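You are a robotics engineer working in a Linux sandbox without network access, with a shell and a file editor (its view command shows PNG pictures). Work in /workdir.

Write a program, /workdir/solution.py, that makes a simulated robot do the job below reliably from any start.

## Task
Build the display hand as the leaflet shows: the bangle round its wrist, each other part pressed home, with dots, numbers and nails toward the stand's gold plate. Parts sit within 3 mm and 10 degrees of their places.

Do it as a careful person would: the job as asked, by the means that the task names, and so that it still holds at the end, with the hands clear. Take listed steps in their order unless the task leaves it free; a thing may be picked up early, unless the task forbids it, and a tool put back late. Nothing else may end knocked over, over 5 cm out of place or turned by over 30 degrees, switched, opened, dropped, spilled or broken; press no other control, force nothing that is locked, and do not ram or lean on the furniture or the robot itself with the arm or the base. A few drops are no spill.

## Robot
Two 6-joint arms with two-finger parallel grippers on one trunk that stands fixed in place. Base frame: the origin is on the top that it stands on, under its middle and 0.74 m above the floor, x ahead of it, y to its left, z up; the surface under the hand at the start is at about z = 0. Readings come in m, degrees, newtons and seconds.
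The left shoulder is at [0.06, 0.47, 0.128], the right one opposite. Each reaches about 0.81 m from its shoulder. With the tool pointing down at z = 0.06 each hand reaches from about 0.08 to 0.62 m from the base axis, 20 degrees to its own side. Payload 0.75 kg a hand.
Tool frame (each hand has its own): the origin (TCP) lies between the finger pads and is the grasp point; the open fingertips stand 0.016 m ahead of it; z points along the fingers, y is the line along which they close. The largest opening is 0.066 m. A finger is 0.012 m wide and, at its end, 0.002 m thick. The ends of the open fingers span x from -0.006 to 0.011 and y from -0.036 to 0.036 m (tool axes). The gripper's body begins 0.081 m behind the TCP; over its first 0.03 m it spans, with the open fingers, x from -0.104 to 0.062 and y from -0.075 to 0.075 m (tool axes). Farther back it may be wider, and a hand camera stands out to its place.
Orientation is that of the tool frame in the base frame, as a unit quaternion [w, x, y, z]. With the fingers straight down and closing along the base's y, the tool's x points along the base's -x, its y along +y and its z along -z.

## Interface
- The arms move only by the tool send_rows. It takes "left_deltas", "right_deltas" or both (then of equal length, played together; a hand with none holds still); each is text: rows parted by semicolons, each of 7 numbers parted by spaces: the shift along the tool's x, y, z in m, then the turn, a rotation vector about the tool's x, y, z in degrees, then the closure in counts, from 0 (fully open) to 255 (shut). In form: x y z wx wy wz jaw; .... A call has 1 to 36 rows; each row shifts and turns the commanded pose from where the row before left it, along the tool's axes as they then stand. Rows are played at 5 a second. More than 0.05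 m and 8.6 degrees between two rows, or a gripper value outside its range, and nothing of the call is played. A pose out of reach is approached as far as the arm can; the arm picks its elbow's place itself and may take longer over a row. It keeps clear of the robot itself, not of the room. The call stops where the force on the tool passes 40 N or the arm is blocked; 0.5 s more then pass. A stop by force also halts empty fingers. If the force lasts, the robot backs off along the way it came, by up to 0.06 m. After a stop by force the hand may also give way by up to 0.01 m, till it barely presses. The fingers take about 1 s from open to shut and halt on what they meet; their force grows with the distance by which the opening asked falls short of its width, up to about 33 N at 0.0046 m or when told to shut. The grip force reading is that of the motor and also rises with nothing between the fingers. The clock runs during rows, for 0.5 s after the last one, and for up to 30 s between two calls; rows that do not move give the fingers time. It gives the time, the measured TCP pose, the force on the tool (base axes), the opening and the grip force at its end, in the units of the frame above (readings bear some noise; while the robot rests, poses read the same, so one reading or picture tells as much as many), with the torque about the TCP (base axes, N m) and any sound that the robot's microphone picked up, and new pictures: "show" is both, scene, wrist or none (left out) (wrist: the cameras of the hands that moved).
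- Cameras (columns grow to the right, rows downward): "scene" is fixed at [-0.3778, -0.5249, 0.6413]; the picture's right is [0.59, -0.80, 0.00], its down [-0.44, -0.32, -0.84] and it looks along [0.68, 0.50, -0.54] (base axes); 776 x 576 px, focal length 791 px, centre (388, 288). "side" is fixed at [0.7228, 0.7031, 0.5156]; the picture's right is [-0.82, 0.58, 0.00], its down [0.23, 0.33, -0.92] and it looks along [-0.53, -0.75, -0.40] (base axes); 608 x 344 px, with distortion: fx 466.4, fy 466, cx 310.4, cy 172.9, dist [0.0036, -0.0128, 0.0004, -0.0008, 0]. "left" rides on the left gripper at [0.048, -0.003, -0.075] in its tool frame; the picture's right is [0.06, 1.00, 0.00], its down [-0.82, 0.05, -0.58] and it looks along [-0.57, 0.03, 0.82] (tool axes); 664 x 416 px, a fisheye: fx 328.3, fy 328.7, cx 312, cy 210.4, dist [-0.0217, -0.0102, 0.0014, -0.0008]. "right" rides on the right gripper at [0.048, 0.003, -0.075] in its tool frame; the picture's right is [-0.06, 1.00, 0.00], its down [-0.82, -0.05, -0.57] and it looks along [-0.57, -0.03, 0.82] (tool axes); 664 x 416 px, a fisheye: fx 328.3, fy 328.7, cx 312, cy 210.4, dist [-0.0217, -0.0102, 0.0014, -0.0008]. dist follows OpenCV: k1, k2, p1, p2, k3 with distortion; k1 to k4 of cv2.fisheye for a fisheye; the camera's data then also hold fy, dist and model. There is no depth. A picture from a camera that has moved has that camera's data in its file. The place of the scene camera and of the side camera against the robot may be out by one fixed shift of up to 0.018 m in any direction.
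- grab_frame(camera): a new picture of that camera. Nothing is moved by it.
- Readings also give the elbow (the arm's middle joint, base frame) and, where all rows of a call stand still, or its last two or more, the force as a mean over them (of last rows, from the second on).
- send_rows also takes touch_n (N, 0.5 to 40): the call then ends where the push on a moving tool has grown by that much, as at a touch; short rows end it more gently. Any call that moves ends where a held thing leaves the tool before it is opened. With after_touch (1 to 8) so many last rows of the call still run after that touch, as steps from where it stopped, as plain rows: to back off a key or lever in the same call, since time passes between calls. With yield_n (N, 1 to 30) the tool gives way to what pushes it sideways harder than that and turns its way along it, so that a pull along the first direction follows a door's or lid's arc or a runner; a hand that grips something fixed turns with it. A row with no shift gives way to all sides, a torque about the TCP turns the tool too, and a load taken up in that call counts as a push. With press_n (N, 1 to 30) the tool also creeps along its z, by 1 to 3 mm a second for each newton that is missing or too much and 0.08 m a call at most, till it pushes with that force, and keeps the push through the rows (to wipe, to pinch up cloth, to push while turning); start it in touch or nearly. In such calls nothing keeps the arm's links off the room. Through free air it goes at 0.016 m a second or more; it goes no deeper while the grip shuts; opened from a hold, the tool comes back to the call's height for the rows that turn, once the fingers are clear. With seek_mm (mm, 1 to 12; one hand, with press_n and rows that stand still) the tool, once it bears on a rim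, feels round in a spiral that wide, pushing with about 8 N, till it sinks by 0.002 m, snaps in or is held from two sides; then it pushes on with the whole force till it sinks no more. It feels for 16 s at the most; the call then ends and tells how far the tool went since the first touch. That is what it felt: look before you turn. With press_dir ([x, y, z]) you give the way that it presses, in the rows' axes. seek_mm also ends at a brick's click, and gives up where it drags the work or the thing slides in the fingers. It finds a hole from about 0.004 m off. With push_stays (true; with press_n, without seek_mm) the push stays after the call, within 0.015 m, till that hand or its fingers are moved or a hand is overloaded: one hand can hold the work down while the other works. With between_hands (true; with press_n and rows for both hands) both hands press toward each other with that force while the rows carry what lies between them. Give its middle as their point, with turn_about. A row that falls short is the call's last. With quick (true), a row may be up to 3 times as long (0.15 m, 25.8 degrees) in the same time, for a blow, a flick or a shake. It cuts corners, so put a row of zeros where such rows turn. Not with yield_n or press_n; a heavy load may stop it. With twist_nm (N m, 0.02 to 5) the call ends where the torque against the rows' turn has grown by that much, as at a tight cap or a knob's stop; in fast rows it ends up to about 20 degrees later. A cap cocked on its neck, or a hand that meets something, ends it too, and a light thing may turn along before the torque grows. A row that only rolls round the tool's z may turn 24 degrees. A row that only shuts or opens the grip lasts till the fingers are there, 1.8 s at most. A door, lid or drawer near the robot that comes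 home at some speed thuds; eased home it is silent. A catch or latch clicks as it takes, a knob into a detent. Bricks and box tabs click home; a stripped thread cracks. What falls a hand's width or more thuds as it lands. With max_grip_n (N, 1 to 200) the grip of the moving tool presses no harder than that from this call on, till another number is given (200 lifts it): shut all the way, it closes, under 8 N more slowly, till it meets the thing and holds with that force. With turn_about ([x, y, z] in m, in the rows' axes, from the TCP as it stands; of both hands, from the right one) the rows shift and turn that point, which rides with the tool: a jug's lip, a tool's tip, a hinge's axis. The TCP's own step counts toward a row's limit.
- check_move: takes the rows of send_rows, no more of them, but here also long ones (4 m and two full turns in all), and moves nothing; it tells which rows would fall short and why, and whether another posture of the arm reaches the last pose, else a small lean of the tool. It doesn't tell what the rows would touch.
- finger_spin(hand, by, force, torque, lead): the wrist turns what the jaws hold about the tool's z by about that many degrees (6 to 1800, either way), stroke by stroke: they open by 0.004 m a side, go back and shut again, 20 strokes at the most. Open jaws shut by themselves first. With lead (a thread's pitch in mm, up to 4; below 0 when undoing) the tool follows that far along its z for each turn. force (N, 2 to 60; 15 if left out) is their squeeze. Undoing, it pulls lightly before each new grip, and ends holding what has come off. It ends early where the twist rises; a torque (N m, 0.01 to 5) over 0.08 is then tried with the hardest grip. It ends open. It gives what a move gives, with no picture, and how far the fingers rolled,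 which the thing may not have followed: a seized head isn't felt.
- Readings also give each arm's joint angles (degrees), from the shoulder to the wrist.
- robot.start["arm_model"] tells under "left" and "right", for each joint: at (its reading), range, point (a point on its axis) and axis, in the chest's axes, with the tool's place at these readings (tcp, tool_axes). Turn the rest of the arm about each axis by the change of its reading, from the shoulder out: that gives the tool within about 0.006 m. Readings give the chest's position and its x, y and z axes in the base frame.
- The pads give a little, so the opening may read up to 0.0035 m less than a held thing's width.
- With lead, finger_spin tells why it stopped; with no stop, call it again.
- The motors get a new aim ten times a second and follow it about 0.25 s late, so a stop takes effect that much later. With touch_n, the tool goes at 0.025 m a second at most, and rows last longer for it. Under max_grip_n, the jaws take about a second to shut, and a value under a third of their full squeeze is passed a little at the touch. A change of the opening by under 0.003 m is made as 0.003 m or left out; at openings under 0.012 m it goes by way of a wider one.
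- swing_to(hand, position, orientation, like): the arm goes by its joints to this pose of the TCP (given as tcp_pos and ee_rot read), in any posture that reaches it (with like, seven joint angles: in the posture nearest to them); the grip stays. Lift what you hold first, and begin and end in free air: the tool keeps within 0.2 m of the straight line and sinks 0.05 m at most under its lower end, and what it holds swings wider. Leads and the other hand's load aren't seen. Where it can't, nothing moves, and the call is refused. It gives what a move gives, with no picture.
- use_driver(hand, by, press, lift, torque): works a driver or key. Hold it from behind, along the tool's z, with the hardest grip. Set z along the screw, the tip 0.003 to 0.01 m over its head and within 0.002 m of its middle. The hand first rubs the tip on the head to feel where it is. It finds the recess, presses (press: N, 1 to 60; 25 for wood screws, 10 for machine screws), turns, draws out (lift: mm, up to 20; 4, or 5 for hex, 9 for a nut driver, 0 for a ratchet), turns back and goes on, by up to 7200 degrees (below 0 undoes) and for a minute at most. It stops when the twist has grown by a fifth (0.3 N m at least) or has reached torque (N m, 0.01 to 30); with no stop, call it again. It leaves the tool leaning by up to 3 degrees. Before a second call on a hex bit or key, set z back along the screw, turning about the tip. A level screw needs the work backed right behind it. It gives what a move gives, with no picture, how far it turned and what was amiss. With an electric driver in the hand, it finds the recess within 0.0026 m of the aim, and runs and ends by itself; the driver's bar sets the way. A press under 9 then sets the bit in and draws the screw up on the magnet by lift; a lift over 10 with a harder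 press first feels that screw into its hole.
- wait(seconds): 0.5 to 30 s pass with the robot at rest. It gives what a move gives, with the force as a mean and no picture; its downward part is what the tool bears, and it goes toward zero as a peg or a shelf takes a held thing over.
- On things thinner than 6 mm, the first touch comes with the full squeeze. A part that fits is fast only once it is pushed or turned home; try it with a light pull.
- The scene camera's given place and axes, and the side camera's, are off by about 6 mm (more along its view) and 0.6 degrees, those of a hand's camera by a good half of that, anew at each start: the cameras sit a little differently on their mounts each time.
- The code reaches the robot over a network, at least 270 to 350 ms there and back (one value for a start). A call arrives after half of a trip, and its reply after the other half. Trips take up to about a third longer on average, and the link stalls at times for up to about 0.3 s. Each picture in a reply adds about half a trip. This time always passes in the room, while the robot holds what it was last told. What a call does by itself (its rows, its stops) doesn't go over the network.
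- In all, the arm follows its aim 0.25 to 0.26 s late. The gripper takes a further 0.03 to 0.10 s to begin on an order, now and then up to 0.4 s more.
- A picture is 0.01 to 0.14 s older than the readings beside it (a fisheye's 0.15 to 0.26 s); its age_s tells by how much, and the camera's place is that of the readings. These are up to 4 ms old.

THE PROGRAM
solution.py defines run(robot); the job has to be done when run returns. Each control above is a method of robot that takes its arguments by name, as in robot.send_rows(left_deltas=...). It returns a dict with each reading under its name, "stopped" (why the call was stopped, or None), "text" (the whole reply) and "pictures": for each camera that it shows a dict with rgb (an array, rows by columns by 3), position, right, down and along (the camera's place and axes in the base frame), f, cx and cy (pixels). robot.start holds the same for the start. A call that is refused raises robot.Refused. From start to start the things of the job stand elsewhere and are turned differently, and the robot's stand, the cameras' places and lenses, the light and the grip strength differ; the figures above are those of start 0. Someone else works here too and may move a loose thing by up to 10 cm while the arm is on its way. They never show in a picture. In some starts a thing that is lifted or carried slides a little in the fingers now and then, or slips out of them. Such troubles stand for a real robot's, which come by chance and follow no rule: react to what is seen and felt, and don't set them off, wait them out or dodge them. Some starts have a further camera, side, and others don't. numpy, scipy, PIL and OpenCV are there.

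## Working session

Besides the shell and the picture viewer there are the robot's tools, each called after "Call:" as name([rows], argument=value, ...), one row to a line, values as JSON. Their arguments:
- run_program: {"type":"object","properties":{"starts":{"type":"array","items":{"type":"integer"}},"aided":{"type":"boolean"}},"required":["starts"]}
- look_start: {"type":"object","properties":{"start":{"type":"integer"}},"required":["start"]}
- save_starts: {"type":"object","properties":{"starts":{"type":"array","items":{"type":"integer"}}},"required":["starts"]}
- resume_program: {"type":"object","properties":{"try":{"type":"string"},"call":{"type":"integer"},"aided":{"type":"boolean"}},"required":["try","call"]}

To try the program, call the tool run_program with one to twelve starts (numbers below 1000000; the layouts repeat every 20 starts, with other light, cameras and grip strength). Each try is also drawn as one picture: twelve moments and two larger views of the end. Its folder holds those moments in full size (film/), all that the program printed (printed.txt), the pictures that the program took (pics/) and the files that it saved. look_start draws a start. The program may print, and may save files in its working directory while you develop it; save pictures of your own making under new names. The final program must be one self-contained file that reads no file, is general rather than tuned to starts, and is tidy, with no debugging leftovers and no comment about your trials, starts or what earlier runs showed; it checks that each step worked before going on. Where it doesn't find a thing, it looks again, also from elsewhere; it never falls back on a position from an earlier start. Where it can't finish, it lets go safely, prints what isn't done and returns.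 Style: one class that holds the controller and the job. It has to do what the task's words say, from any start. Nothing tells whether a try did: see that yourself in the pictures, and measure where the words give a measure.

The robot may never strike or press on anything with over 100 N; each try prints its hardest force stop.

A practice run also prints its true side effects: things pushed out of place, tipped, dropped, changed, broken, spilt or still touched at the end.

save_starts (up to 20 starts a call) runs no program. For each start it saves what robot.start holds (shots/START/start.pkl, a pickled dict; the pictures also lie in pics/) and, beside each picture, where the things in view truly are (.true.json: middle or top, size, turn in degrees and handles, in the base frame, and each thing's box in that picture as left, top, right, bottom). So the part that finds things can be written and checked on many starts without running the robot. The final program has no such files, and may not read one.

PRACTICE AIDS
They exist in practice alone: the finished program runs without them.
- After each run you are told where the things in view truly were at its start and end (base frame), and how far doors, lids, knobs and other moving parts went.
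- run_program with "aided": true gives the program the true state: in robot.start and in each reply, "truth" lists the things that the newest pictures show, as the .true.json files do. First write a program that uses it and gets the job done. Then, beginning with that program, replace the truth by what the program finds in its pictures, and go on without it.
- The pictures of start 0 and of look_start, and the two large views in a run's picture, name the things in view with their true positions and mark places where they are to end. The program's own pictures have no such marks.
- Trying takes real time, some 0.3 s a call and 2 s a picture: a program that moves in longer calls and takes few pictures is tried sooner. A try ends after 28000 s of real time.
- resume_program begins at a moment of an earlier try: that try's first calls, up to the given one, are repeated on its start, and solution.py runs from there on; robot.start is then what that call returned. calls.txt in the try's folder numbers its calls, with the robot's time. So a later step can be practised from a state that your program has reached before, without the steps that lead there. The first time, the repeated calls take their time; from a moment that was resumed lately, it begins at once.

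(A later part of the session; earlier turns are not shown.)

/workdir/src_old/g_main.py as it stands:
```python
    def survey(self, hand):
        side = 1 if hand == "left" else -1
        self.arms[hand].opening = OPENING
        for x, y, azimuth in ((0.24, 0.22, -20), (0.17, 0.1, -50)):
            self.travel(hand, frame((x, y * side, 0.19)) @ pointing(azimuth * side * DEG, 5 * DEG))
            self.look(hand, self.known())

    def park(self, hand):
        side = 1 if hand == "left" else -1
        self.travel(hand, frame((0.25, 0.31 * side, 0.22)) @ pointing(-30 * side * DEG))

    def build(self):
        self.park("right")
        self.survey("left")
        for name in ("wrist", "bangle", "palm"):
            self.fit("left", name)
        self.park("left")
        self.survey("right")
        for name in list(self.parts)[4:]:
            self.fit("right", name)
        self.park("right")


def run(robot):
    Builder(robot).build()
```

```bash
cd /workdir && cat src/f_find.py src/f_job.py src/g_main.py
```

```text
    # ------------------------------------------------------------ finding

    def vantage(self, hand, point, distance, slope, azimuth):
        """Takes the camera to see a point from about that far, off the vertical and from that side."""
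        arm = self.arms[hand]
        bulk, cloud = self.load_of(hand, OPENING), self.obstacles(arm.load)
        mount = self.pose(hand + " camera", hand + " jaws")[:3, 3]
        for less, turn, back in sorted(product((0, 12, 24), (0, 20, -20, 40, -40, 65, -65), (0, 40, 80)),
                                       key=lambda o: 2 * o[0] + abs(o[1]) + o[2] / 2):
            sight = pointing(azimuth + turn * DEG, (slope - less) * DEG)
            jaws = sight @ frame(turn=(0, 17 * DEG, 0))
            jaws[:3, 3] = point - (distance + back * MM) * sight[:3, 2] - jaws[:3, :3] @ mount
            if self.reaches(hand, jaws) is not None and clearance(jaws, bulk, cloud) > 2 * ROOM:
                self.travel(hand, jaws)
                self.note('vantage', hand, point / MM, distance, slope - less, '%.0f' % (azimuth / DEG + turn), back)  #dbg
                return self.look(hand)
        return None

    def candidates(self, view, name, centre, radius):
        """Where a part may be in a picture: each place with its fit and a score."""
        part, camera, options = self.parts[name], self.pose(view.camera), []
        for pose in scan(view, camera, part, rests_of(part), centre, radius, 7 if name in DIGITS else 3):
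            for doubts in ((3, 3, 1.5, 0.3, 0.3, 10), (1, 1, 1.5, 0.3, 0.3, 6)):
                self.place(name, None, pose, doubt(*doubts))
                fit = self.fitted(view, name)
                if fit is None or fit.quality < 0.45:
                    break
                pose = camera @ fit.pose
                pose = upright(*pose[:2, 3], part.floor, yaw_of(pose))
            else:
                colour = colouring(view, part, apply(fit.pose, part.spots)[:, None])[0]
                options.append(Record(name=name, fit=fit, pose=pose,
                                      score=fit.quality * min(1, colour + 0.3)))
        return options

    def discover(self, view, names, centre, radius):
        """Gives each part its own place among those in a picture. Returns the parts that got one."""
        taken = [self.pose(name)[:3, 3] for name in self.known() if name not in self.built]
        places, best = [], {}
        for name in names:
            for option in self.candidates(view, name, centre, radius):
                here = option.pose[:3, 3]
                if option.score > 0.4 and all(np.linalg.norm(here - other) > 14 * MM for other in taken):
                    if all(np.linalg.norm(here - other) > 16 * MM for other in places):
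                        places.append(here)
                    key = names.index(name), np.linalg.norm(places - here, axis=1).argmin()
                    best[key] = max(option, best.get(key, option), key=lambda o: o.score)
        scores = np.zeros((len(names), len(places)))
        for key, option in best.items():
            scores[key] = option.score
        self.note('  scores', [n[:3] for n in names], (scores * 100).astype(int).tolist())  #dbg
        chosen = [best[key] for key in zip(*linear_sum_assignment(-scores)) if scores[key] > 0.6]
        for option in chosen:
            self.place(option.name, None, option.pose, doubt(30, 30, 1.5, 0.3, 0.3, 10))
            self.fuse(view.camera, option.name, option.fit)
            self.last_seen[option.name] = self.pose(option.name)
            self.dbg_fit(view, option.name, option.fit)  #dbg
        return [option.name for option in chosen]

    def line_up(self, view, names):
        """Small parts that stand in a row face across it, which tells their turn best."""
        kind = self.parts[names[0]].kind
        mates = names + [name for name in self.known()
                         if self.parts[name].kind == kind and self.nodes[name].parent is None]
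        spots = np.array([self.pose(name)[:2, 3] for name in mates])
        rows = [np.abs((spots - a) @ (unit(b - a)[::-1] * (1, -1))) < 2.5 * MM
                for a, b in combinations(spots, 2)]
        row = max(rows, key=np.sum, default=[])
        if np.sum(row) < 3:
            return
        along = np.linalg.svd(spots[row] - spots[row].mean(0))[2][0]
        for name in np.array(names)[row[:len(names)]]:
            turn = wrapped(np.arctan2(along[1], along[0]) - yaw_of(self.pose(name)), np.pi)
            self.note('  row', name, '%.0f' % (turn / DEG))  #dbg
            if kind == "finger" or abs(turn) < 25 * DEG:
                self.loosen(name, doubt(0, 0, 0, 0, 0, 40))
                self.fuse(view.camera, name, Record(
                    at=self.pose(name, view.camera) @ upright(0, 0, 0, turn), pull=np.zeros(6),
                    info=np.diag([0, 0, 0, 0, 0, 1 / DEG ** 2])))

    def turn_to_front(self, view, name):
        """Settles by its mark which way round a part stands. False if the mark doesn't show."""
        mark, pose = self.parts[name].mark, self.pose(name, view.camera)
        if mark is None:
            return True
        front, back = (marking(view, mark, pose @ upright(0, 0, 0, turn)) for turn in (0, np.pi))
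        self.note('  marks', name, '%.1f %.1f' % (front, back))  #dbg
        if back > front:
            self.spin(name, np.pi)
        return max(front, back) > max(1, 1.5 * min(front, back))

    def inspect(self, hand, names, glimpsed):
        """Looks at parts of one kind from near by, from side to side till all show their fronts."""
        centre = np.mean([self.last_seen[name][:3, 3] for name in glimpsed], 0)
        outward = centre - (self.arms[hand].chain.shoulder[:3, 3] if names == ["stand"] else 0)
        azimuth = np.arctan2(outward[1], outward[0]) / (1 if names == ["stand"] else 3)
        for turn in (0, 50, -50, 100, -100):
            view = self.vantage(hand, centre + UP * 20 * MM, 0.22, 42, azimuth + turn * DEG)
            seen = self.discover(view, names, centre, 0.11) if view else []
            if len(seen) < len(glimpsed) and turn != -100:
                continue
            if seen:
                self.line_up(view, seen)
            fronts = [self.turn_to_front(view, name) for name in seen]
            if all(fronts) or turn == -100:
                self.found.update(seen)
                return

    def locate(self, hand, name, others=()):
        """Searches from high up for a part, and on the way for others: where it is likely first."""
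        side = 1 if hand == "left" else -1
        usual = (0.23, 0, 0) if name == "stand" else (0.27, 0.25 * side, 0)
        start = self.last_seen[name][:3, 3] * (1, 1, 0) if name in self.last_seen else np.array(usual)
        around = [(0.13 * np.cos(a), 0.13 * np.sin(a), 0) for a in np.arange(6) * np.pi / 3]
        for spot in start + np.array([(0, 0, 0)] + around):
            if name in self.found:
                return
            outward = spot - self.arms[hand].chain.shoulder[:3, 3]
            view = self.vantage(hand, spot, 0.34, 22, np.arctan2(outward[1], outward[0] + 0.1))
            missing = [other for other in self.parts
                       if other in (name, *others) and other not in self.found]
            glimpsed = self.discover(view, missing, spot, 0.17) if view else []
            for kind in dict.fromkeys(self.parts[other].kind for other in glimpsed):
                self.inspect(hand, *([other for other in group if self.parts[other].kind == kind]
                                     for group in (missing, glimpsed)))
        if name not in self.found:
            raise RuntimeError(f"the {name} is nowhere to be seen")

    # ------------------------------------------------------------ fitting one part

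    def seat(self, name, above=0.0):
        part = self.parts[name]
        return self.pose(part.host) @ part.seat @ frame(UP * above)

    def bend(self, hand, joints, point):
        """What the joint commands must lead by for each newton of push straight down at a point."""
        arm = self.arms[hand]
        tool, rates = forward(arm.chain, joints + arm.bias)
        tool = self.nodes[hand + " base"].pose @ tool
        spot = inverse(tool) @ frame(point)
        return -(adjoint(inverse(spot)) @ rates)[2] / STIFFNESS

    def plan(self, hand, name):
        """Chooses a grasp that reaches the part and its seat and leaves room for the jaws at both."""
        part = self.parts[name]
        wide, loose = (self.bulk(part.width + 2 * spare) for spare in SPARE[part.kind])
        seat, hover = self.seat(name), self.seat(name, part.depth + GAP)
        now, rest = self.obstacles(), self.obstacles(name)
        after = np.r_[rest, apply(seat, part.shape.cloud)]
        options = []
        for awkward, grasp in grasps_of(part):
            joints = self.reaches(hand, hover @ grasp)
            if joints is None or self.reaches(hand, seat @ grasp, joints) is None:
                continue
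            room = min(clearance(seat @ grasp, loose, rest), clearance(hover @ grasp, loose, rest))
            awkward += (np.sum((30 * self.bend(hand, joints, hover[:3, 3]) / (5 * DEG)) ** 2)
                        + max(0, 50 - joints[2] / DEG) ** 2 / 150 + max(0, 5 - room / MM) ** 2 / 4
                        + (joints[5] / (170 * DEG)) ** 2)
            for spin in np.arange(4 if part.kind == "bangle" else 1) * np.pi / 2:
                options += [(awkward, spin, grasp)] * int(room > 0.5 * MM)
        for awkward, spin, grasp in sorted(options, key=lambda option: option[:2]):
            here = self.pose(name) @ upright(0, 0, 0, spin)
            held = self.bulk(part.width, name, inverse(grasp))
            legs = ((here @ grasp, wide, now), (shifted(here, UP * LIFT) @ grasp, held, rest),
                    (hover @ grasp, held, rest), (seat @ grasp, loose, after))
            if (clearance(here @ grasp, wide, rest) > 1 * MM
                    and all(self.way_out(hand, *leg) is not None for leg in legs)):
                self.spin(name, spin)
                self.note('plan', name, 'cost %.2f' % awkward, 'spin', spin, 'at', grasp[:3, 3] / MM, 'z', grasp[:3, 2], 'y', grasp[:3, 1], 'q', self.reaches(hand, hover @ grasp) / DEG)  #dbg
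                return grasp
        raise RuntimeError("no grasp reaches both the part and its seat")

    def take(self, hand, name, grasp):
        """Approaches a part, looks at it once more and shuts the jaws on it."""
        part, arm, jaws = self.parts[name], self.arms[hand], hand + " jaws"
        arm.opening = part.width + 2 * SPARE[part.kind][0]
        way = inverse(self.pose(name)) @ self.outside(hand, self.pose(name) @ grasp)[::-1]
        self.travel(hand, self.pose(name) @ way[0])
        self.look(hand, name)
        self.go(hand, *self.pose(name) @ way, self.pose(name) @ shifted(grasp, UP * 2.5 * MM))
        self.settle(hand, jaws, self.pose(name) @ grasp)
        self.grip(hand, 0.0)
        self.note('gripped', '%.1f' % (arm.width / MM), 'want %.1f' % (part.width / MM), 'F', arm.force, step_to(grasp, self.pose(jaws, name)) / U)  #dbg
        if not -3.5 * MM < arm.width - part.width < 2.5 * MM:
            self.found.remove(name)
            raise RuntimeError("the jaws missed it")
        held = self.pose(name, jaws)
        held[1, 3] -= (held @ grasp @ frame(PINCH))[1, 3]
        arm.load = name
        self.place(name, jaws, held, np.zeros((6, 6)))
        self.loosen(name, self.in_jaws(name, doubt(0.7, 0.3, 0.9, 5 if name == "bangle" else 0.8, 1.5, 1)))

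    def pick(self, hand, name):
        self.take(hand, name, self.plan(hand, name))
        lifted = shifted(self.pose(hand + " jaws"), UP * LIFT)
        self.go(hand, lifted, *self.outside(hand, lifted))
        self.look(hand)

    def showing_pose(self, hand, name, entry):
        """A pose near the entry from which the camera sees much of the held part and of its host."""
        arm, host = self.arms[hand], self.parts[name].host
        bulk, cloud = self.load_of(hand, 0), self.obstacles(name)
        mount, held = (self.pose(key, hand + " jaws") for key in (hand + " camera", name))

        def worth(pose):
            if self.reaches(hand, pose) is None or clearance(pose, bulk, cloud) < ROOM:
                return -1
            back = inverse(pose @ mount)
            scene = {key: (self.parts[key].shape, back @ self.pose(key)) for key in ["stand"] + self.built}
            scene[name] = (self.parts[name].shape, back @ pose @ held)
            return np.prod([10 + len(outline(arm.view, *scene[key], [scene[other] for other in scene
                                                                     if other != key]).cue)
                            for key in (name, host)])

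        return max([entry] + [shifted(entry, (0.03 * np.cos(a), 0.03 * np.sin(a), 0.005))
                              for a in np.arange(8) * np.pi / 4], key=worth)

    def way_in(self, hand, name):
        """Poses that lead from free air to where the held part hovers over its seat."""
        hover = self.seat(name, self.parts[name].depth + GAP) @ self.pose(hand + " jaws", name)
        return self.outside(hand, hover)[::-1] + [hover]

    def check_hold(self, hand, name):
        """Looks at the held part and at the work, either of which may have shifted a little."""
        self.loosen("stand", doubt(0.4, 0.4, 0, 0, 0, 0.3))
        self.loosen(name, self.in_jaws(name, doubt(0.4, 0.1, 0.4, 0.3, 0.8, 0.4)))
        self.look(hand, "stand")

    def bring(self, hand, name):
        self.travel(hand, self.showing_pose(hand, name, self.way_in(hand, name)[0]))
        self.check_hold(hand, name)
        entry, *rest = self.way_in(hand, name)
        self.travel(hand, entry)
        self.go(hand, *rest)

    def aim(self, hand, name, aside=(0, 0)):
        """Sinks a hovering part till it is just over its seat, or a little aside of it."""
        self.check_hold(hand, name)
        self.settle(hand, name, self.seat(name, self.parts[name].depth + GAP / 2) @ frame((*aside, 0)))

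    def proud(self, name):
        """How far the held part still stands off its seat."""
        return (inverse(self.seat(name)) @ self.pose(name))[2, 3]

    def press(self, hand, name, above, force, aside=(0, 0)):
        goal = self.seat(name, above) @ frame((*aside, 0))
        path = self.line(hand, [goal @ self.pose(hand + " jaws", name)], 0.004)
        self.drive(hand, path, force * self.bend(hand, path[-1], goal[:3, 3]))
        self.note('  press to %.1f with %d' % (above / MM, force), step_to(self.seat(name), self.pose(name)) / U, 'F', self.arms[hand].force, 'w %.1f' % (self.arms[hand].width / MM))  #dbg

    def insert(self, hand, name):
        """Pushes a part home, harder and harder till it snaps. On a rim it lifts and aims anew."""
        arm, depth = self.arms[hand], self.parts[name].depth
        arm.snapped = False
        for aside in np.array([(0, 0), (0, 0), (0, 1), (0, -1), (1, 0), (-1, 0)]) * 0.9 * MM:
            self.aim(hand, name, aside)
            for force in (0, 0, 0, 8, 14, 20, 26, 32):
                self.press(hand, name, max(self.proud(name) - 6 * MM, -0.5 * MM), force, aside)
                on_rim = force >= 14 and self.proud(name) > depth - 2.5 * MM
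                if arm.snapped or on_rim:
                    break
            self.press(hand, name, self.proud(name), 0, aside)
            if arm.snapped or not on_rim:
                return
            self.go(hand, self.seat(name, depth + GAP + 2 * MM) @ self.pose(hand + " jaws", name))
        raise RuntimeError("it does not go onto its seat")

    def lower(self, hand, name):
        """Threads the bangle over the wrist and sets it down on the stand."""
        self.aim(hand, name)
        self.settle(hand, name, self.seat(name, 43 * MM))
        for above in (25, 10):
            self.press(hand, name, above * MM, 0)
        self.check_hold(hand, name)
        self.settle(hand, name, self.seat(name, 4 * MM))
        self.press(hand, name, 0.5 * MM, 0)

    def release(self, hand, name):
        """Lets go of a part on its seat, draws back and looks how it sits."""
        part, arm = self.parts[name], self.arms[hand]
        pose, cloud = self.pose(hand + " jaws"), self.obstacles()
        self.grip(hand, max(part.width + 2 * (SPARE[part.kind][1] + np.array([0, 1, 2, 3.5]) * MM),
                            key=lambda width: clearance(pose, self.bulk(width), cloud)))
        arm.load = None
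        spread = doubt(2, 2, 1, 2, 2, 1) if name == "bangle" else doubt(0.3, 0.3, 1, 0.5, 0.5, 1.5)
        self.place(name, part.host, part.seat, spread)
        self.loosen("stand", doubt(1.5, 1.5, 0, 0, 0, 1.5))
        self.built.append(name)
        self.go(hand, *self.outside(hand, self.pose(hand + " jaws")))
        self.look(hand)
        self.note('seated', name, step_to(self.seat(name), self.pose(name)) / U, arm.snapped)  #dbg

    # ------------------------------------------------------------ the whole job

    def back_off(self, hand):
        """Opens empty jaws a little and takes the hand into free air."""
        arm = self.arms[hand]
        if arm.load is None and arm.opening == 0:
            self.grip(hand, arm.width + 8 * MM)
        self.go(hand, *self.outside(hand, self.pose(hand + " jaws")))

    def fit(self, hand, name, mates):
        """Fits one part. After a mishap it goes on from wherever things then are."""
        arm = self.arms[hand]
        for attempt in range(5):
            try:
                self.note('=====', name, attempt)  #dbg
                if attempt:
                    self.back_off(hand)
                self.locate(hand, "stand")
                self.locate(hand, name, [mate for mate in mates if mate not in self.built])
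                if arm.load is None:
                    self.pick(hand, name)
                self.bring(hand, name)
                (self.lower if name == "bangle" else self.insert)(hand, name)
                self.release(hand, name)
                return True
            except (RuntimeError, self.robot.Refused) as trouble:
                print(f"{name}: {trouble}")
                self.note('TROUBLE', name, trouble)  #dbg
        return False

    def park(self, hand):
        side = 1 if hand == "left" else -1
        self.travel(hand, frame((0.25, 0.31 * side, 0.22)) @ pointing(-30 * side * DEG))

    def build(self):
        steps = list(self.parts)[1:]
        self.park("right")
        for hand, names in (("left", steps[:3]), ("right", steps[3:])):
            if self.built:
                self.vantage(hand, self.pose("wrist")[:3, 3] + UP * 0.04, 0.3, 30, 55 * DEG)
            done = all(self.fit(hand, name, names) for name in names)
            self.park(hand)
            if not done:
                print("Not fitted:", ", ".join(name for name in steps if name not in self.built))
                return


def run(robot):
    Builder(robot).build()
```

```bash
cd /workdir && cat src/c_vision.py; cat dbg.py; cat make.sh; cat notes.py
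```

```text
# ---------------------------------------------------------------- pictures

def view_of(picture):
    rgb = cv2.GaussianBlur(picture["rgb"].astype(np.float32), (0, 0), 0.7)
    red, green, blue = np.moveaxis(rgb, 2, 0)
    light = 0.3 * red + 0.5 * green + 0.2 * blue
    tones = np.dstack([light, (red - blue) / (light + 15), (red - 2 * green + blue) / (light + 15)])
    soft = cv2.GaussianBlur(tones, (0, 0), 2)
    scale = np.dstack([2 / (soft[..., 0] + 25), np.full(light.shape + (2,), 2.0)]).astype(np.float32)
    return Record(
        rgb=rgb, tones=tones, slopes=[np.gradient(soft, axis=axis) * scale for axis in (1, 0)],
        focal=np.array([picture["f"], picture["fy"]]), bend=np.array(picture["dist"][:4]),
        centre=np.array([picture["cx"], picture["cy"]]), size=np.array(light.shape[::-1]),
        hidden=np.zeros(light.shape, np.uint8))


def project(view, points):
    """Fisheye pixels of points in the camera's frame."""
    aside = np.maximum(np.hypot(points[..., 0], points[..., 1]), 1e-9)
    angle = np.arctan2(aside, points[..., 2])
    bent = angle * np.polyval(np.r_[view.bend[::-1], 1], np.minimum(angle ** 2, 2))
    return points[..., :2] * (bent / aside)[..., None] * view.focal + view.centre


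def rays_of(view, pixels):
    flat = (np.asarray(pixels, float) - view.centre) / view.focal
    angle = bent = np.maximum(np.linalg.norm(flat, axis=-1, keepdims=True), 1e-9)
    for _ in range(8):
        angle = bent / np.polyval(np.r_[view.bend[::-1], 1], angle ** 2)
    return np.concatenate([flat * np.sin(angle) / bent, np.cos(angle)], -1)


def lookup(image, pixels):
    return cv2.remap(image, np.asarray(pixels, np.float32), None, cv2.INTER_LINEAR,
                     borderMode=cv2.BORDER_REPLICATE)


def in_sight(view, pixels):
    column, row = np.moveaxis(np.clip(pixels.round().astype(int), 0, view.size - 1), -1, 0)
    return (np.all((pixels > 3) & (pixels < view.size - 4), -1) & (view.hidden[row, column] == 0)
            & (np.linalg.norm(pixels - view.centre, axis=-1) < 330))


def pierced(hull, eye, points):
    """For the rays from an eye through points: how far past each one they enter a convex body."""
    length = np.linalg.norm(points - eye, axis=1)
    rays = (points - eye) / length[:, None]
    toward = hull.middle - eye
    past = np.full(len(points), np.inf)
    near = toward @ toward - (rays @ toward) ** 2 < (hull.radius + MM) ** 2
    if near.any():
        rate = rays[near] @ hull.planes[:, :3].T
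        at = (0.4 * MM - hull.planes @ np.r_[eye, 1]) / np.where(rate == 0, 1e-9, rate)
        enter, leave = np.where(rate < 0, at, -1).max(1), np.where(rate >= 0, at, 9).min(1)
        past[near] = np.where((enter < leave) & (leave > 0), enter - length[near], np.inf)
    return past


def showing(shape, pose, others, points, piece, skin):
    """Which points of a shape are neither hidden nor, being skin, seen against more skin."""
    clear = np.ones(len(points), bool)
    for other, place in [(shape, pose)] + others:
        back = inverse(place)
        local = apply(back @ pose, points)
        for number, hull in other.hulls:
            past = pierced(hull, back[:3, 3], local)
            lost = (past < -2 * MM) | (past < 1) & skin & hull.skin
            clear &= ~lost | (other is shape) & (piece == number)
    return clear


def outline(view, shape, pose, others, gap=3.0):
    """Points along those edges of a shape that the camera sees, a gap of pixels apart."""
    sight = inverse(pose)[:3, 3] - shape.start
    one, other = (np.sum(normal * sight, 1) >= 0 for normal in (shape.one, shape.other))
    cue = np.where(one != other, shape.outline, UNSEEN)
    cue = np.where((cue == UNSEEN) & (one | other), shape.crease, cue)
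    edge = np.flatnonzero(cue != UNSEEN)
    ends = project(view, apply(pose, [shape.start[edge], shape.end[edge]]))
    length = np.minimum(np.linalg.norm(ends[1] - ends[0], axis=1), 400)
    marks = np.arange(gap / 2, length.sum(), gap)
    index = np.searchsorted(length.cumsum(), marks)
    edge, share = edge[index], (length.cumsum()[index] - marks) / length[index]
    along = shape.end[edge] - shape.start[edge]
    points = shape.end[edge] - share[:, None] * along
    keep = in_sight(view, project(view, apply(pose, points)))
    keep[keep] = showing(shape, pose, others, points[keep], shape.piece[edge[keep]],
                         cue[edge[keep]] == SKIN)
    out = shape.out[edge]
    crease = (one & other)[edge] & np.any(shape.one != shape.other, 1)[edge]
    out[crease] = shape.one[edge[crease]] * (1, 1, 0)
    return Record(points=points[keep], along=along[keep], out=out[keep], cue=cue[edge[keep]])


def drawn(view, edges, pose):
    """The edge points' pixels, their outward normals and their motion with a step of the pose."""
    points = apply(pose, edges.points)
    pixels = project(view, points)
    rates = np.stack([project(view, points + 1e-5 * axis) - pixels for axis in pose[:3, :3].T], -1)
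    rates /= 1e-5
    normals = unit(np.einsum("nij,nj->ni", rates, edges.along))[:, ::-1] * (1, -1)
    normals *= np.where(np.einsum("ni,nij,nj->n", normals, rates, edges.out) < 0, -1, 1)[:, None]
    return pixels, normals, np.concatenate([rates, np.cross(edges.points[:, None], rates)], -1)


def contrast(change, cue):
    """How well changes of tone (points by tries by 3) agree with each point's cue."""
    size = np.sqrt(np.square(change) @ np.array([1, 1, 3], np.float32))
    return CUES[cue, :1] * size + np.einsum("nmk,nk->nm", change, CUES[cue, 1:])


def nearest_edges(view, pixels, normals, cue, reach):
    """For each point: how far along its normal the likeliest edge lies, and how clear that is."""
    steps = np.arange(-reach - 3, reach + 3.1, 0.5)
    line = pixels[:, None] + normals[:, None] * steps[:, None]
    tones = sum(lookup(view.tones, line + k * normals[:, None, ::-1] * (1, -1)) for k in (-1, 0, 1)) / 3
    change = 2 * gaussian_filter1d(tones, 1.5, axis=1, order=1)
    change[..., 0] /= uniform_filter1d(tones[..., 0], 9, axis=1) + 25
    fit = contrast(change, cue)
    before, here, after = fit[:, :-2], fit[:, 1:-1], fit[:, 2:]
    steps = steps[1:-1]
    peaks = (here >= before) & (here > after) & (here > 0) & (np.abs(steps) <= reach)
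    score = np.sqrt(here * peaks) * np.exp(-0.5 * (steps / (0.8 * reach)) ** 2)
    best = np.arange(len(pixels)), score.argmax(1)
    bow = np.minimum(before + after - 2 * here, -1e-9)[best]
    offsets = steps[best[1]] + 0.5 * np.clip(0.5 * (before - after)[best] / bow, -1, 1)
    return offsets, np.clip((here[best] - 0.012) / 0.04, 0, 1) * peaks[best]


def evidence(view, drawing, cue, steps):
    """How well a drawn outline lies on edges after each of some small steps of its pose."""
    pixels, normals, rates = drawing
    spots = (pixels[:, None] + np.swapaxes(rates @ steps.T, 1, 2)).astype(np.float32)
    change = sum(lookup(slope, spots) * part[:, None, None].astype(np.float32)
                 for slope, part in zip(view.slopes, normals.T))
    return np.tanh(np.maximum(contrast(change, cue), 0) / 0.05).mean(0)


def thinned(edges, most):
    few = slice(None, None, len(edges.cue) // most + 1)
    return Record(**{key: value[few] for key, value in vars(edges).items()})


def rough_fit(view, edges, pose, prior, spread):
    """The pose near this one whose outline lies best on edges, by a narrowing random search."""
    drawing = drawn(view, edges, pose)
    metric = np.einsum("nij,nik->jk", drawing[2], drawing[2]) / len(edges.cue)
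    stiffness = np.linalg.inv(spread)
    random = np.random.default_rng(0)
    best = np.zeros((1, 6))
    for width in (60, 10, 5, 2.5):
        root = np.linalg.cholesky(np.linalg.inv(stiffness / 1.5 + metric / width ** 2))
        tries = np.r_[best, best[random.integers(len(best), size=400)]
                      + random.normal(size=(400, 6)) @ root.T]
        away = tries + step_to(prior, pose)
        cost = 0.004 * np.sum(away @ stiffness * away, 1) - evidence(view, drawing, edges.cue, tries)
        best = tries[np.argsort(cost)[:16]]
    return moved(pose, best[0])


def fine_fit(view, edges, pose, prior, spread, reaches):
    """Pulls the outline onto the edges. It may also lie a little outside or inside them all round."""
    stiffness = np.linalg.inv(spread)
    swell = 0.0
    for reach in reaches:
        pixels, normals, rates = drawn(view, edges, pose)
        offsets, clear = nearest_edges(view, pixels + swell * normals, normals, edges.cue, reach)
        slope = np.c_[np.einsum("ni,nij->nj", normals, rates), np.ones(len(pixels))]
        offsets, step = offsets + swell, np.r_[np.zeros(6), swell]
        for scale in (reach, reach / 2, reach / 3):
            miss = offsets - slope @ step
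            weight = clear / (1 + (miss / max(scale, 0.8)) ** 2) ** 2
            info, pull = (slope.T * weight) @ slope, (slope.T * weight) @ offsets
            info[6, 6] += 1 / 0.3 ** 2
            held = np.r_[stiffness @ step_to(prior, pose), 0]
            step = np.linalg.solve(info + np.pad(stiffness, (0, 1)), pull - held)
        fit = Record(
            at=pose, pose=moved(pose, step[:6]), count=len(pixels),
            info=info[:6, :6] - np.outer(info[6, :6], info[6, :6]) / info[6, 6],
            pull=pull[:6] - info[6, :6] * pull[6] / info[6, 6],
            quality=np.mean(np.minimum(2 * clear, 1) * np.exp(-0.5 * (offsets - slope @ step) ** 2)))
        pose, swell = fit.pose, step[6]
    return fit


def match(view, shape, prior, spread, others):
    """Fits a shape's pose in the camera's frame to the picture; None if too little of it shows."""
    pose = prior
    edges = outline(view, shape, pose, others, 5.0)
    if len(edges.cue) < 8:
        return None
    rates = drawn(view, edges, pose)[2]
    if np.einsum("nij,jk,nik->n", rates, spread, rates).mean() > 3 ** 2:
        pose = rough_fit(view, thinned(edges, 80), pose, prior, spread)
    for reaches in ((5, 4), (3, 2, 2)):
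        edges = outline(view, shape, pose, others)
        if len(edges.cue) < 12:
            return None
        fit = fine_fit(view, edges, pose, prior, spread, reaches)
        pose = fit.pose
    return fit


def colouring(view, part, points):
    """How like a part's own colour the picture is at points (spots by tries by 3) before the camera."""
    pixels = project(view, points)
    size = np.linalg.norm(part.tint)
    way = part.tint / size
    off = lookup(view.tones, pixels)[..., 1:] - part.tint
    off = np.hypot(off @ way / (0.1 + 0.4 * size), off @ (way[::-1] * (1, -1)) / (0.1 + 0.15 * size))
    return np.mean(np.exp(-0.5 * off ** 2) * in_sight(view, pixels), 0)


def marking(view, mark, pose):
    """How plainly a mark shows: above 1 if it is there. Where it is out of sight, 0.5."""
    points = apply(pose, mark.points)
    pixels = project(view, points)
    if not in_sight(view, pixels).all() or unit(points[0].mean(0)) @ pose[:3, :3] @ mark.facing > -0.3:
        return 0.5
    tones = lookup(view.tones, pixels)
    level = tones / (tones[0, :, 0].mean() + 25, 1, 1) @ CUES[mark.cue, 1:]
    return (np.median(level[1:], 1).min() - np.percentile(level[0], 20)) / mark.strength


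def scan(view, camera, part, rests, centre, radius, count):
    """The likeliest poses of a part that is in one of its rests somewhere round a point."""
    size = np.ptp(part.shape.cloud[:, :2], axis=0).max()
    cell = 24 * MM if size < 30 * MM else 39 * MM
    shifts = np.array(list(product(*[np.linspace(-cell / 2, cell / 2, 13)] * 2, [0])))
    back, found = inverse(camera), []
    for x, y in product(np.arange(-radius, radius + cell / 2, cell), repeat=2):
        for rest in rests if np.hypot(x, y) < radius + cell else []:
            place = shifted(rest, (centre[0] + x, centre[1] + y, 0))
            colour = colouring(view, part, apply(back, apply(place, part.spots)[:, None] + shifts))
            if colour.max() < 0.3:
                continue
            edges = thinned(outline(view, part.shape, back @ place, []), 60)
            if len(edges.cue) > 10:
                score = np.sqrt(colour) * evidence(view, drawn(view, edges, back @ place), edges.cue,
                                                   np.c_[shifts @ rest[:3, :3], 0 * shifts])
                found.append((score.max(), shifted(place, shifts[score.argmax()])))
    best = []
    for score, pose in sorted(found, key=lambda option: -option[0]):
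        if len(best) < count and score > 0.2 and all(
                np.abs(step_to(pose, other) / ([cell / 2] * 3 + [1] * 3)).max() > 1 for other in best):
            best.append(pose)
    return best
from prog import *
import prog
TN={'hand stand':'stand','jade bangle':'bangle','wrist piece':'wrist','palm piece':'palm','thumb piece':'thumb','index finger piece':'index','middle finger piece':'middle','ring finger piece':'ring','little finger piece':'little','red nail tip':'thumb nail','pink nail tip':'index nail','gold nail tip':'middle nail','purple nail tip':'ring nail','teal nail tip':'little nail'}
def truth_pose(t):
    n=TN[t['name']]; off=(0,0.95,0) if n=='stand' else (11.5,0,0) if n=='palm' else (0,0.64,0) if 'nail' in n else (0,0,11) if n in DIGITS else (0,0,0)
    return upright(*t['centre'][:2],t['foot_top_z'][0],t['yaw']*DEG)@frame(np.array(off)*MM)
def overlay(v,rgb,fits,k=2):
    im=cv2.resize(rgb[:,:,::-1],None,fx=k,fy=k,interpolation=cv2.INTER_CUBIC)
    cs,_=cv2.findContours(v.hidden,cv2.RETR_LIST,cv2.CHAIN_APPROX_NONE)
    cv2.polylines(im,[c*k for c in cs],True,(0,160,160),1)
    for shape,prior,f,others in fits:
        if f is None: continue
        for pose,col in((prior,(0,0,255)),(f.pose,(255,80,0) if f.quality>0.5 else (255,0,255))):
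            e=outline(v,shape,pose,others,4.)
            for u in project(v,apply(pose,e.points)) if len(e.cue) else []:
                cv2.circle(im,tuple(np.round(((u+.5)*k-.5)*16).astype(int)),8 if k==1 else 12,col,-1,cv2.LINE_AA,4)
    return im
import pickle,time,traceback,os,sys
np.set_printoptions(precision=1,suppress=True,linewidth=200)
class Tap:
    def __init__(s,robot): s.robot=robot; s.start=robot.start; s.Refused=robot.Refused; s.log=[('start',{},robot.start)]; s.T={}; s.last=robot.start; s.grab(robot.start)
    def grab(s,r):
        for t in r.get('truth',[]):
            if t['name'] in TN: s.T[TN[t['name']]]=t
        if 'time' in r: s.last=r
    def __getattr__(s,k):
        def f(**a):
            try: r=getattr(s.robot,k)(**a)
            except s.Refused as e: s.log.append((k,a,{'refused':str(e)})); raise
            s.log.append((k,a,r)); s.grab(r); return r
        return f
class Dbg(Builder):
    def __init__(s,robot,save=True,out=sys.stdout):
        s.shot=None; s.save=save; s.out=out; super().__init__(Tap(robot))
    def note(s,*a):
        s.flush(); print('[%d %.0f]'%(len(s.robot.log)-1,s.robot.last['time']),*a,file=s.out,flush=True)
    def dbg_text(s):
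        t=s.robot.last['text'].split('\n'); return [l for l in t if not l.startswith(('time','left','right','chest','stops so far'))] or ''
    def dbg_view(s,view,picture):
        s.flush(); s.draw(); s.shot=(len(s.robot.log)-1,view,picture['rgb'],[],[])
    def dbg_fit(s,view,name,fit):
        if fit is None or s.shot is None: return
        pose=s.pose(name,view.camera); s.shot[3].append((s.parts[name].shape,pose,fit,s.in_the_way(view,name)))
        s.shot[4].append('%s %.2f/%d/%.1f'%(name[:3]+'N'*('nail' in name),fit.quality,fit.count,np.linalg.norm(step_to(pose,fit.pose)[:3])/MM))
    def flush(s):
        if s.shot and s.shot[4]: print('[%d] look'%s.shot[0],' '.join(s.shot[4]),file=s.out,flush=True); s.shot[4].clear()
    def draw(s):
        if s.shot and s.save: n,view,rgb,fits,txt=s.shot; cv2.imwrite('o%03d.jpg'%n,overlay(view,rgb,fits))
    def aid(s):
        for n in s.parts:
            if n in s.robot.T and n not in s.found: s.place(n,None,truth_pose(s.robot.T[n]),doubt(2,2,0.3,0.15,0.15,0.7)); s.found.add(n)
def dev_run(robot,cls=Dbg):
    b=cls(robot,out=open('notes.txt','w'))
    try: b.build()
    except Exception: b.flush(); traceback.print_exc(file=sys.stdout)
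    finally: b.flush(); b.draw(); pickle.dump(b.robot.log,open('log.pkl','wb'))
cd /workdir && cat src/*.py > prog.py
# compact view of notes: nt.py RUN_START 'first section regex' [n sections] [keep regex]
import sys,re
a=sys.argv[1].split('_'); t=open(f'runs/{int(a[0]):03d}_start{a[1]}/notes.txt').read().split('\n')
on=0; n=int(sys.argv[3]) if len(sys.argv)>3 else 1; keep=sys.argv[4] if len(sys.argv)>4 else '.'
cur=''
for l in t:
    if '=====' in l:
        cur=l.split('===== ')[1].rsplit(' ',1)[0]
        if on: on+=1
        elif re.search(sys.argv[2],l): on=1
    if on>n: break
    if on and (re.search(keep,l) or '=====' in l) and not re.search('vantage|scores|marks|row |miss (left|right)',l):
        if '] look ' in l:
            w=l.split(); pairs=list(zip(w[2::2],w[3::2])); me=cur[:3]+'N'*('nail' in cur)
            l=' '.join(w[:2]+[a+' '+b for a,b in pairs if a[:3] in(me[:3],'sta','pal') or float(b[:4])<0.5])
        print(re.sub(r'\s+',' ',re.sub(r'^\[(\d+) \d+\]',r'\1',l)).replace('[ ','[').replace('press to','p').replace(' with ','/')[:130])
```

```bash
cd /workdir && ls runs runs/009_start219 | head -40; python notes.py 9_219 'wrist' 2 | cut -c1-150; echo ...; python notes.py 9_219 'middle nail' 8 'miss|press|TROUBLE|!|gripped|plan|seated|shifted' | cut -c1-150 | head -150
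```

```text
runs:
002_start3
003_start3
004_start3
005_start1
005_start14
005_start17
005_start9
006_start3
007_start3
007_start5
008_start100
008_start101
008_start102
008_start104
008_start106
008_start107
008_start108
008_start109
008_start111
008_start117
009_start200
009_start205
009_start209
009_start219
010_start205
011_start205

runs/009_start219:
calls.txt
film
film.png
log.pkl
notes.txt
o005.jpg
o007.jpg
o009.jpg
o011.jpg
o013.jpg
o015.jpg
2 ===== wrist 0
[5] look sta 0.88/208/0.0
[7] look sta 0.88/277/0.0
[9] look sta 0.93/35/3.0
[9] look wri 0.94/105/0.0 pal 0.80/205/0.3
[11] look sta 0.87/151/1.8
[11] look wri 0.90/131/0.0
[13] look sta 0.99/30/0.2 wri 0.90/138/0.4
[13] look
[15] look sta 0.98/34/0.5
[15] look pal 0.81/301/0.0
15 plan wrist cost 0.88 spin 0.0 at [2. 0. 58.5] z [0. 0. -1.] y [0. 1. 0.] q [69.9 29.7 72.4 -2.5 77.9 -76. ]
[17] look sta 0.95/142/0.4 wri 0.82/214/0.4 pal 0.80/192/0.2
22 gripped 10.8 want 12.3 F [1.3 -2.6 -0.5] [-0.9 0.3 -0.4 -0.1 -0.2 -0.5]
23 TROUBLE wrist it slipped out of the jaws
23 ===== wrist 1
[28] look pal 0.91/55/0.1
[28] look wri 0.90/81/0.0
[30] look sta 0.89/150/0.3 pal 0.91/57/0.3
[30] look wri 0.91/119/0.0
30 plan wrist cost 0.88 spin 0.0 at [2. 0. 58.5] z [0. 0. -1.] y [0. 1. 0.] q [69.9 29.7 72.3 -2.5 78. -76.1]
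[32] look sta 0.95/141/0.3 wri 0.84/217/0.2 pal 0.81/188/0.3
39 gripped 10.8 want 12.3 F [0.4 -1.8 1.5] [0.1 -0.3 1.2 0.2 0. -0.2]
[41] look sta 0.97/104/0.2 wri 0.70/192/0.3 pal 0.85/155/0.2
[43] look sta 0.97/197/0.4 wri 0.67/193/0.7
[46] look sta 0.96/203/0.4 wri 0.67/194/0.2
47 miss wrist [-0.6 -0.4 0.1 -0. -0.1 0.1] F [-1.7 2.8 1.1]
48 miss wrist [-0.1 0.5 0.2 0.2 -0. -0. ] F [-1.8 5.3 -0.1]
49 miss wrist [1.8 -1.2 1. -0. -0.2 -0.2] F [0.5 -0.6 0.8]
50 miss wrist [1.6 -1.1 1. -0. -0.2 -0.2] F [0. 0.9 0.2]
52 p 11.7/0 [-0.5 -0.3 12.1 -0.1 -0. 0.1] F [1.2 -0.7 2.7] w 10.8
53 p 6.1/0 [-0.5 -0.2 6.9 -0.1 -0. 0.1] F [-0.1 -1. 2.2] w 10.8
54 p 0.9/0 [-0.5 -0. 2.2 -0.2 0. 0.1] F [0.3 0.3 4.1] w 10.8
55 p -0.5/8 [-0.3 -0. 1.5 -0. -0. 0.2] F [1.7 -4.9 14.4] w 10.8
56 ! None snap F [-2. 5.4 18.9] w 10.8
56 p -0.5/14 [0. -0.1 0.5 0. 0.1 0. ] F [-2. 5.4 18.9] w 10.8
57 p 0.5/0 [0. -0.3 0.5 -0.1 0. 0. ] F [-4. 8.5 2. ] w 10.8
[60] look sta 0.96/210/0.4 wri 0.72/215/0.7
60 seated wrist [-0.4 -0. 0.1 0.2 0.7 0.6] True
...
391 ===== middle nail 0
391 plan middle nail cost 1.33 spin 0.0 at [-0.6 -0.2 21.6] z [-0.1 -0. -1. ] y [0.3 -1. 0. ] q [68.3 32.4 41.2 1.7 100.6 24.5]
401 gripped 14.4 want 15.1 F [-1.3 -0.5 -0.2] [0.3 0.2 -7.7 0.5 -0.1 -0.1]
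411 miss middle nail [-2. -1.9 1.1 -0.4 0.4 -0.1] F [0.2 0.5 -3.5]
412 miss middle nail [1.8 1.5 1.5 0.5 -0.5 -0.2] F [5.9 15.2 5. ]
413 miss middle nail [1.7 1.2 1.3 0.3 -0.6 -0.2] F [2.4 3.7 0.3]
414 miss middle nail [0.2 0.5 1.2 0.1 -0.2 -0. ] F [-0.2 1.4 -2.2]
416 p 2.9/0 [0.3 -0.5 8.8 -0.4 0.5 -0.2] F [4. 11.8 9.2] w 13.6
417 p 2.8/0 [0.3 -0.4 8.7 -0.5 0.6 -0.2] F [-4.3 -10.4 1.9] w 13.6
418 p 2.7/0 [0.2 -0.4 8.6 -0.4 0.7 -0.2] F [-3.6 -11.6 3. ] w 13.6
419 p 2.6/8 [0.5 -0.2 8.5 -0.7 0.5 0. ] F [-2.6 -5.1 12.9] w 13.6
420 p 2.5/14 [1.4 0.4 8.3 -0.9 0.3 -0.2] F [-1.1 -6.5 16.8] w 13.6
421 p 8.3/0 [0.5 0.1 8. -0. -0. -0. ] F [-4.6 -12.2 -5. ] w 14.0
424 miss middle nail [-0. 0.2 1.1 0.1 0.1 0. ] F [6.8 14.6 6.1]
425 p 3.4/0 [0.2 0.4 8.2 -0.2 0.5 -0. ] F [5.1 14.1 8. ] w 13.6
426 p 2.2/0 [-0.3 0. 7. -0.4 0.5 -0.2] F [2.4 4.7 9.5] w 13.6
427 p 1.0/0 [-0.4 -0. 6.8 -0.2 0.7 0. ] F [-3.9 -9.8 2.6] w 13.6
428 p 0.8/8 [-0.3 -0.1 6.6 -0.5 0.5 0.3] F [1.4 2.2 16.3] w 13.6
429 p 0.6/14 [0.2 0.3 6.4 -0.7 0.3 0.2] F [-1.5 -6.8 16.7] w 13.6
430 p 6.4/0 [-0.1 0.1 6.7 -0.1 -0.2 0.2] F [-3.8 -12.1 -6.1] w 13.6
433 miss middle nail [0.6 0.4 0. 0.1 0.3 -0.2] F [5.2 13.8 6. ]
434 miss middle nail [-2. -1.4 -0.2 -0.5 0.5 0.3] F [4.1 9.8 2.1]
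435 miss middle nail [-0.3 0.9 -0. 0.1 0. -0.1] F [5.1 13.5 6.2]
436 miss middle nail [-1.2 -0.1 -0.2 -0.2 0.1 -0.1] F [4. 12.1 3.9]
438 p 6.4/0 [0.5 1. 9.6 -0.3 0.5 -0. ] F [5.3 13.3 6.4] w 13.2
439 p 3.6/0 [0.7 1.4 7.7 -0.2 0.3 -0. ] F [-2.1 -4.7 4. ] w 13.2
440 p 1.7/0 [0. 1.2 7.6 -0.4 0.5 0. ] F [1.7 6.3 14.4] w 13.2
441 p 1.6/8 [0.2 1.1 7.4 -0.5 0.6 0.1] F [2.8 5.3 19.7] w 13.2
442 p 1.4/14 [0.9 1.3 7.4 -0.8 0.3 -0. ] F [0. -3.8 22.5] w 13.2
443 p 7.4/0 [0.4 1.2 7.7 0.1 0.3 0.2] F [-4.3 -10. -3.3] w 13.6
446 miss middle nail [-0.3 0.9 0.1 -0. 0. -0. ] F [-4.1 -11.4 -6.4]
447 miss middle nail [-0.1 0.4 0.1 -0. 0. -0. ] F [-3.6 -9.2 -4.6]
448 miss middle nail [-0.1 0.4 0.1 -0. 0. -0. ] F [-3.9 -8.9 -4.8]
449 miss middle nail [-0. 0.5 -0. -0. 0. -0. ] F [0.7 2.5 1.7]
451 p 3.8/0 [0.3 -0.2 9.6 -0.3 0.4 -0.2] F [4.8 12.9 7. ] w 13.2
452 p 3.6/0 [-0.1 -0. 8.2 -0.3 0.5 -0. ] F [1.3 3.3 11.5] w 13.2
453 p 2.2/0 [-0.3 -0.2 8.1 -0.5 0.7 0. ] F [2.6 5. 15.9] w 13.2
454 p 2.1/8 [0.5 0.1 8.1 -0.3 0.1 -0.2] F [-0.5 -3.3 11.3] w 13.2
455 p 2.1/14 [-0.4 -0.5 7.3 -0.8 0.3 -0.1] F [3.7 7.8 28.8] w 13.2
456 p 7.3/0 [-0.1 -0.1 7.5 0.2 -0.2 -0.1] F [-4.8 -11.2 -6.2] w 13.2
458 shifted middle nail 0.69 -> 0.84 [2.2 0.4 1.5 0.9 -4. -3.4]
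460 miss middle nail [-1.3 -1.1 -1.2 -0.2 0. -0. ] F [-4.4 -10.3 -5.5]
461 miss middle nail [-0.7 -0.8 -0.7 -0.1 0. 0.1] F [-3.9 -10.5 -3.2]
462 miss middle nail [0.2 -0.5 -0.9 0.2 -0. 0. ] F [-0.9 -2.4 1.5]
463 miss middle nail [0.5 -0.2 -0.8 0.3 -0.1 0.1] F [-0.4 -2.6 1.1]
465 p 5.4/0 [0.6 0.6 10.5 -0.2 0.6 0. ] F [4.6 10.5 7.4] w 13.2
466 p 4.5/0 [0.4 0.6 9.6 -0.5 0.6 -0. ] F [-2.2 -3.8 4.9] w 13.2
467 p 3.6/0 [-0. 0.4 9. -0.3 0.8 -0.1] F [-1.3 -4.4 6.1] w 13.2
468 p 3.0/8 [-0.1 0.3 7.2 -1.1 0.2 -0.3] F [2.9 4.4 19. ] w 13.2
469 p 1.2/14 [0.7 0.4 6.3 -1.3 0. -0.2] F [0.9 -0.6 24.1] w 13.2
470 p 6.3/0 [0.6 0.5 6.5 0.2 -0.1 0.1] F [-3.1 -11.9 -5.6] w 13.2
474 miss middle nail [0.8 -1.5 1.1 -0.4 0.3 0.1] F [-0.9 -1.5 -4.5]
475 miss middle nail [0.9 0.3 -1.9 0.2 -0.2 0.1] F [2.5 6.5 0.9]
476 miss middle nail [-0. 1.1 -3.6 0.2 -0.3 0. ] F [1.3 2.8 -2.6]
477 miss middle nail [-0. 1.1 -3.6 0.3 -0.4 -0. ] F [0.5 1.8 -2.8]
479 p 9.1/0 [-2.3 -0.9 12.4 -0.3 0.5 0. ] F [5.5 14.3 4.7] w 12.8
480 p 6.4/0 [-2. -1. 11.8 -0.6 0.9 0.1] F [2.7 5.8 2.3] w 12.8
481 p 5.8/0 [-2.5 -0.7 11.7 -0.7 0.9 0. ] F [-0.3 1. 6.7] w 12.8
482 p 5.7/8 [-1.9 -0.4 11.6 -0.9 0.6 0. ] F [4.8 9. 18.1] w 12.8
483 p 5.6/14 [-1.3 -0.3 11.6 -1.2 0.3 -0. ] F [1.1 -0.5 19. ] w 12.8
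484 p 11.6/0 [-0.2 0.1 15.1 -0.1 0.6 0.2] F [-3.5 -9. -4.9] w 12.8
485 TROUBLE middle nail it does not go onto its seat
485 ===== middle nail 1
493 miss middle nail [-0.5 0.1 -0.6 0. 0.2 -0.2] F [-3.2 -10. -2.4]
494 miss middle nail [-0.3 0.1 -0.7 0. 0.1 -0.1] F [-0.7 -0.3 2.6]
495 p 5.2/0 [0.9 0.7 10.4 -0.1 0.1 -0.1] F [4.1 11.8 7.3] w 12.8
496 p 4.4/0 [0.4 0.3 8.9 -0.2 0.5 -0.3] F [0.1 -0.2 9.7] w 12.8
497 p 2.9/0 [0.5 0.3 8.8 -0.3 0.8 -0.2] F [-0.5 -0.5 8.7] w 12.8
498 p 2.8/8 [0.5 0. 8.2 -0.9 0.1 0. ] F [-2.4 -8.9 11.8] w 12.8
499 p 2.2/14 [1. 0.3 7.9 -1.3 -0.2 -0.2] F [4.8 8.7 30. ] w 12.8
500 p 7.9/0 [0.5 0.2 8. 0.1 -0.1 0.4] F [-4.1 -12. -2.9] w 12.8
505 miss middle nail [-0.2 0.2 -1.8 0. -0.1 0. ] F [0.4 4.8 1.4]
506 p 6.3/0 [-1.1 0.7 11.1 -0.4 0.7 -0.4] F [4.4 11.9 5.8] w 12.8
507 p 5.1/0 [-2. 0.2 10.6 -0.5 0.9 -0.2] F [2.3 5.9 8.7] w 12.8
508 p 4.6/0 [-2.8 -0. 10.4 -0.6 1.1 0.3] F [0.4 3.1 7.9] w 12.8
509 p 4.4/8 [-2. 0.4 9. -1.1 0.4 -0.3] F [2.2 1.4 12.3] w 7.6
510 TROUBLE middle nail it slipped out of the jaws
510 ===== middle nail 2
517 shifted bangle 0.70 -> 0.85 [-0.4 2. 0.4 2.7 0.1 -0. ]
523 TROUBLE middle nail the middle nail is nowhere to be seen
523 ===== middle nail 3
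528 TROUBLE middle nail no grasp reaches both the part and its seat
528 ===== middle nail 4
529 TROUBLE middle nail no grasp reaches both the part and its seat
```

```bash
cd /workdir && sed -n '/===== middle nail 0/,/gripped/p' runs/009_start219/notes.txt | cut -c1-200; cat tl.py; python tl.py 9_219 392 402 | cut -c1-200
```

```text
[391 674] ===== middle nail 0
[391 674] plan middle nail cost 1.33 spin 0.0 at [-0.6 -0.2 21.6] z [-0.1 -0.  -1. ] y [ 0.3 -1.   0. ] q [ 68.3  32.4  41.2   1.7 100.6  24.5]
[393] look sta 0.92/64/1.0 wri 0.32/20/0.1 ban 0.68/42/0.3 midN 0.84/55/0.2
[397 688]   miss right jaws [ 1.7  1.   6.1 -0.6  0.6  0. ] F [ 0.8  1.4 -4. ]
[398 689]   miss right jaws [ 1.1  0.8  7.3 -0.7  0.5  0. ] F [ 1.5  2.4 -4.5]
[399 690]   miss right jaws [ 0.6  0.6  7.3 -0.7  0.4  0. ] F [ 0.8  1.  -3.7]
[400 691]   miss right jaws [-0.2 -0.2  7.7 -0.4  0.   0.1] F [-0.5 -0.6 -3.6]
[401 693] gripped 14.4 want 15.1 F [-1.3 -0.5 -0.2] [ 0.3  0.2 -7.7  0.5 -0.1 -0.1]
import sys,pickle,numpy as np
np.set_printoptions(precision=1,suppress=True,linewidth=200)
a=sys.argv[1].split('_'); L=pickle.load(open(f'runs/{int(a[0]):03d}_start{a[1]}/log.pkl','rb'))
for i in range(int(sys.argv[2]),int(sys.argv[3])+1):
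    k,a,r=L[i]
    if k=='grab_frame': continue
    h=a.get('hand') or ('left' if 'left_deltas' in a else 'right')
    if 'refused' in r: print(i,k,r); continue
    print(i,k[:4],len(a.get(h+'_deltas','').split(';')),'t%.0f'%r['time'],np.array(r[h+'_tcp_pos'])*1000,np.delete(r[h+'_joint angles'],2),'F',np.array(r[h+'_wrist_force']),'w%.1f'%(r[h+'_width']*1000),[l[:150] for l in r['text'].split('\n') if not l.startswith(('time','left','right','chest','stops so far'))] or '')
392 send 22 t681 [ 215.1 -184.2   74. ] [ 57.2  -1.4 123.2   8.8  53.7 -44.7] F [0.1 0.6 3.9] w27.2 
394 send 8 t684 [ 215.6 -184.3   31. ] [ 57.1   3.6 126.9   9.9  44.6 -46.6] F [-0.4  0.6  2.3] w27.2 
395 send 2 t685 [ 215.4 -185.7   25.9] [ 57.3   4.5 126.9   9.4  44.5 -46. ] F [-0.8 -1.3  2.4] w27.2 
396 send 2 t686 [ 215.5 -184.7   25.2] [ 57.4   4.8 126.7   9.3  44.6 -45.8] F [-2.7 -4.7  0.9] w27.2 
397 send 2 t688 [ 217.  -181.    34.3] [ 57.4   3.5 126.4   9.6  44.7 -46. ] F [ 0.8  1.4 -4. ] w27.2 
398 send 2 t689 [ 216.9 -181.8   35.3] [ 57.4   3.3 126.4   9.5  45.  -45.9] F [ 1.5  2.4 -4.5] w27.2 
399 send 2 t690 [ 216.8 -182.3   35.2] [ 57.4   3.3 126.4   9.4  45.1 -45.8] F [ 0.8  1.  -3.7] w27.2 
400 send 2 t691 [ 216.2 -183.2   35.5] [ 57.4   3.3 126.3   9.3  45.7 -45.8] F [-0.5 -0.6 -3.6] w27.2 
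401 send 1 t693 [ 216.3 -183.3   35.5] [ 57.4   3.3 126.3   9.2  45.7 -45.8] F [-1.3 -0.5 -0.2] w14.4 
402 send 5 t694 [ 216.1 -183.1   60. ] [ 57.4   0.  124.7   8.6  49.9 -45. ] F [ 0.4  0.6 -4.4] w14.4 
```

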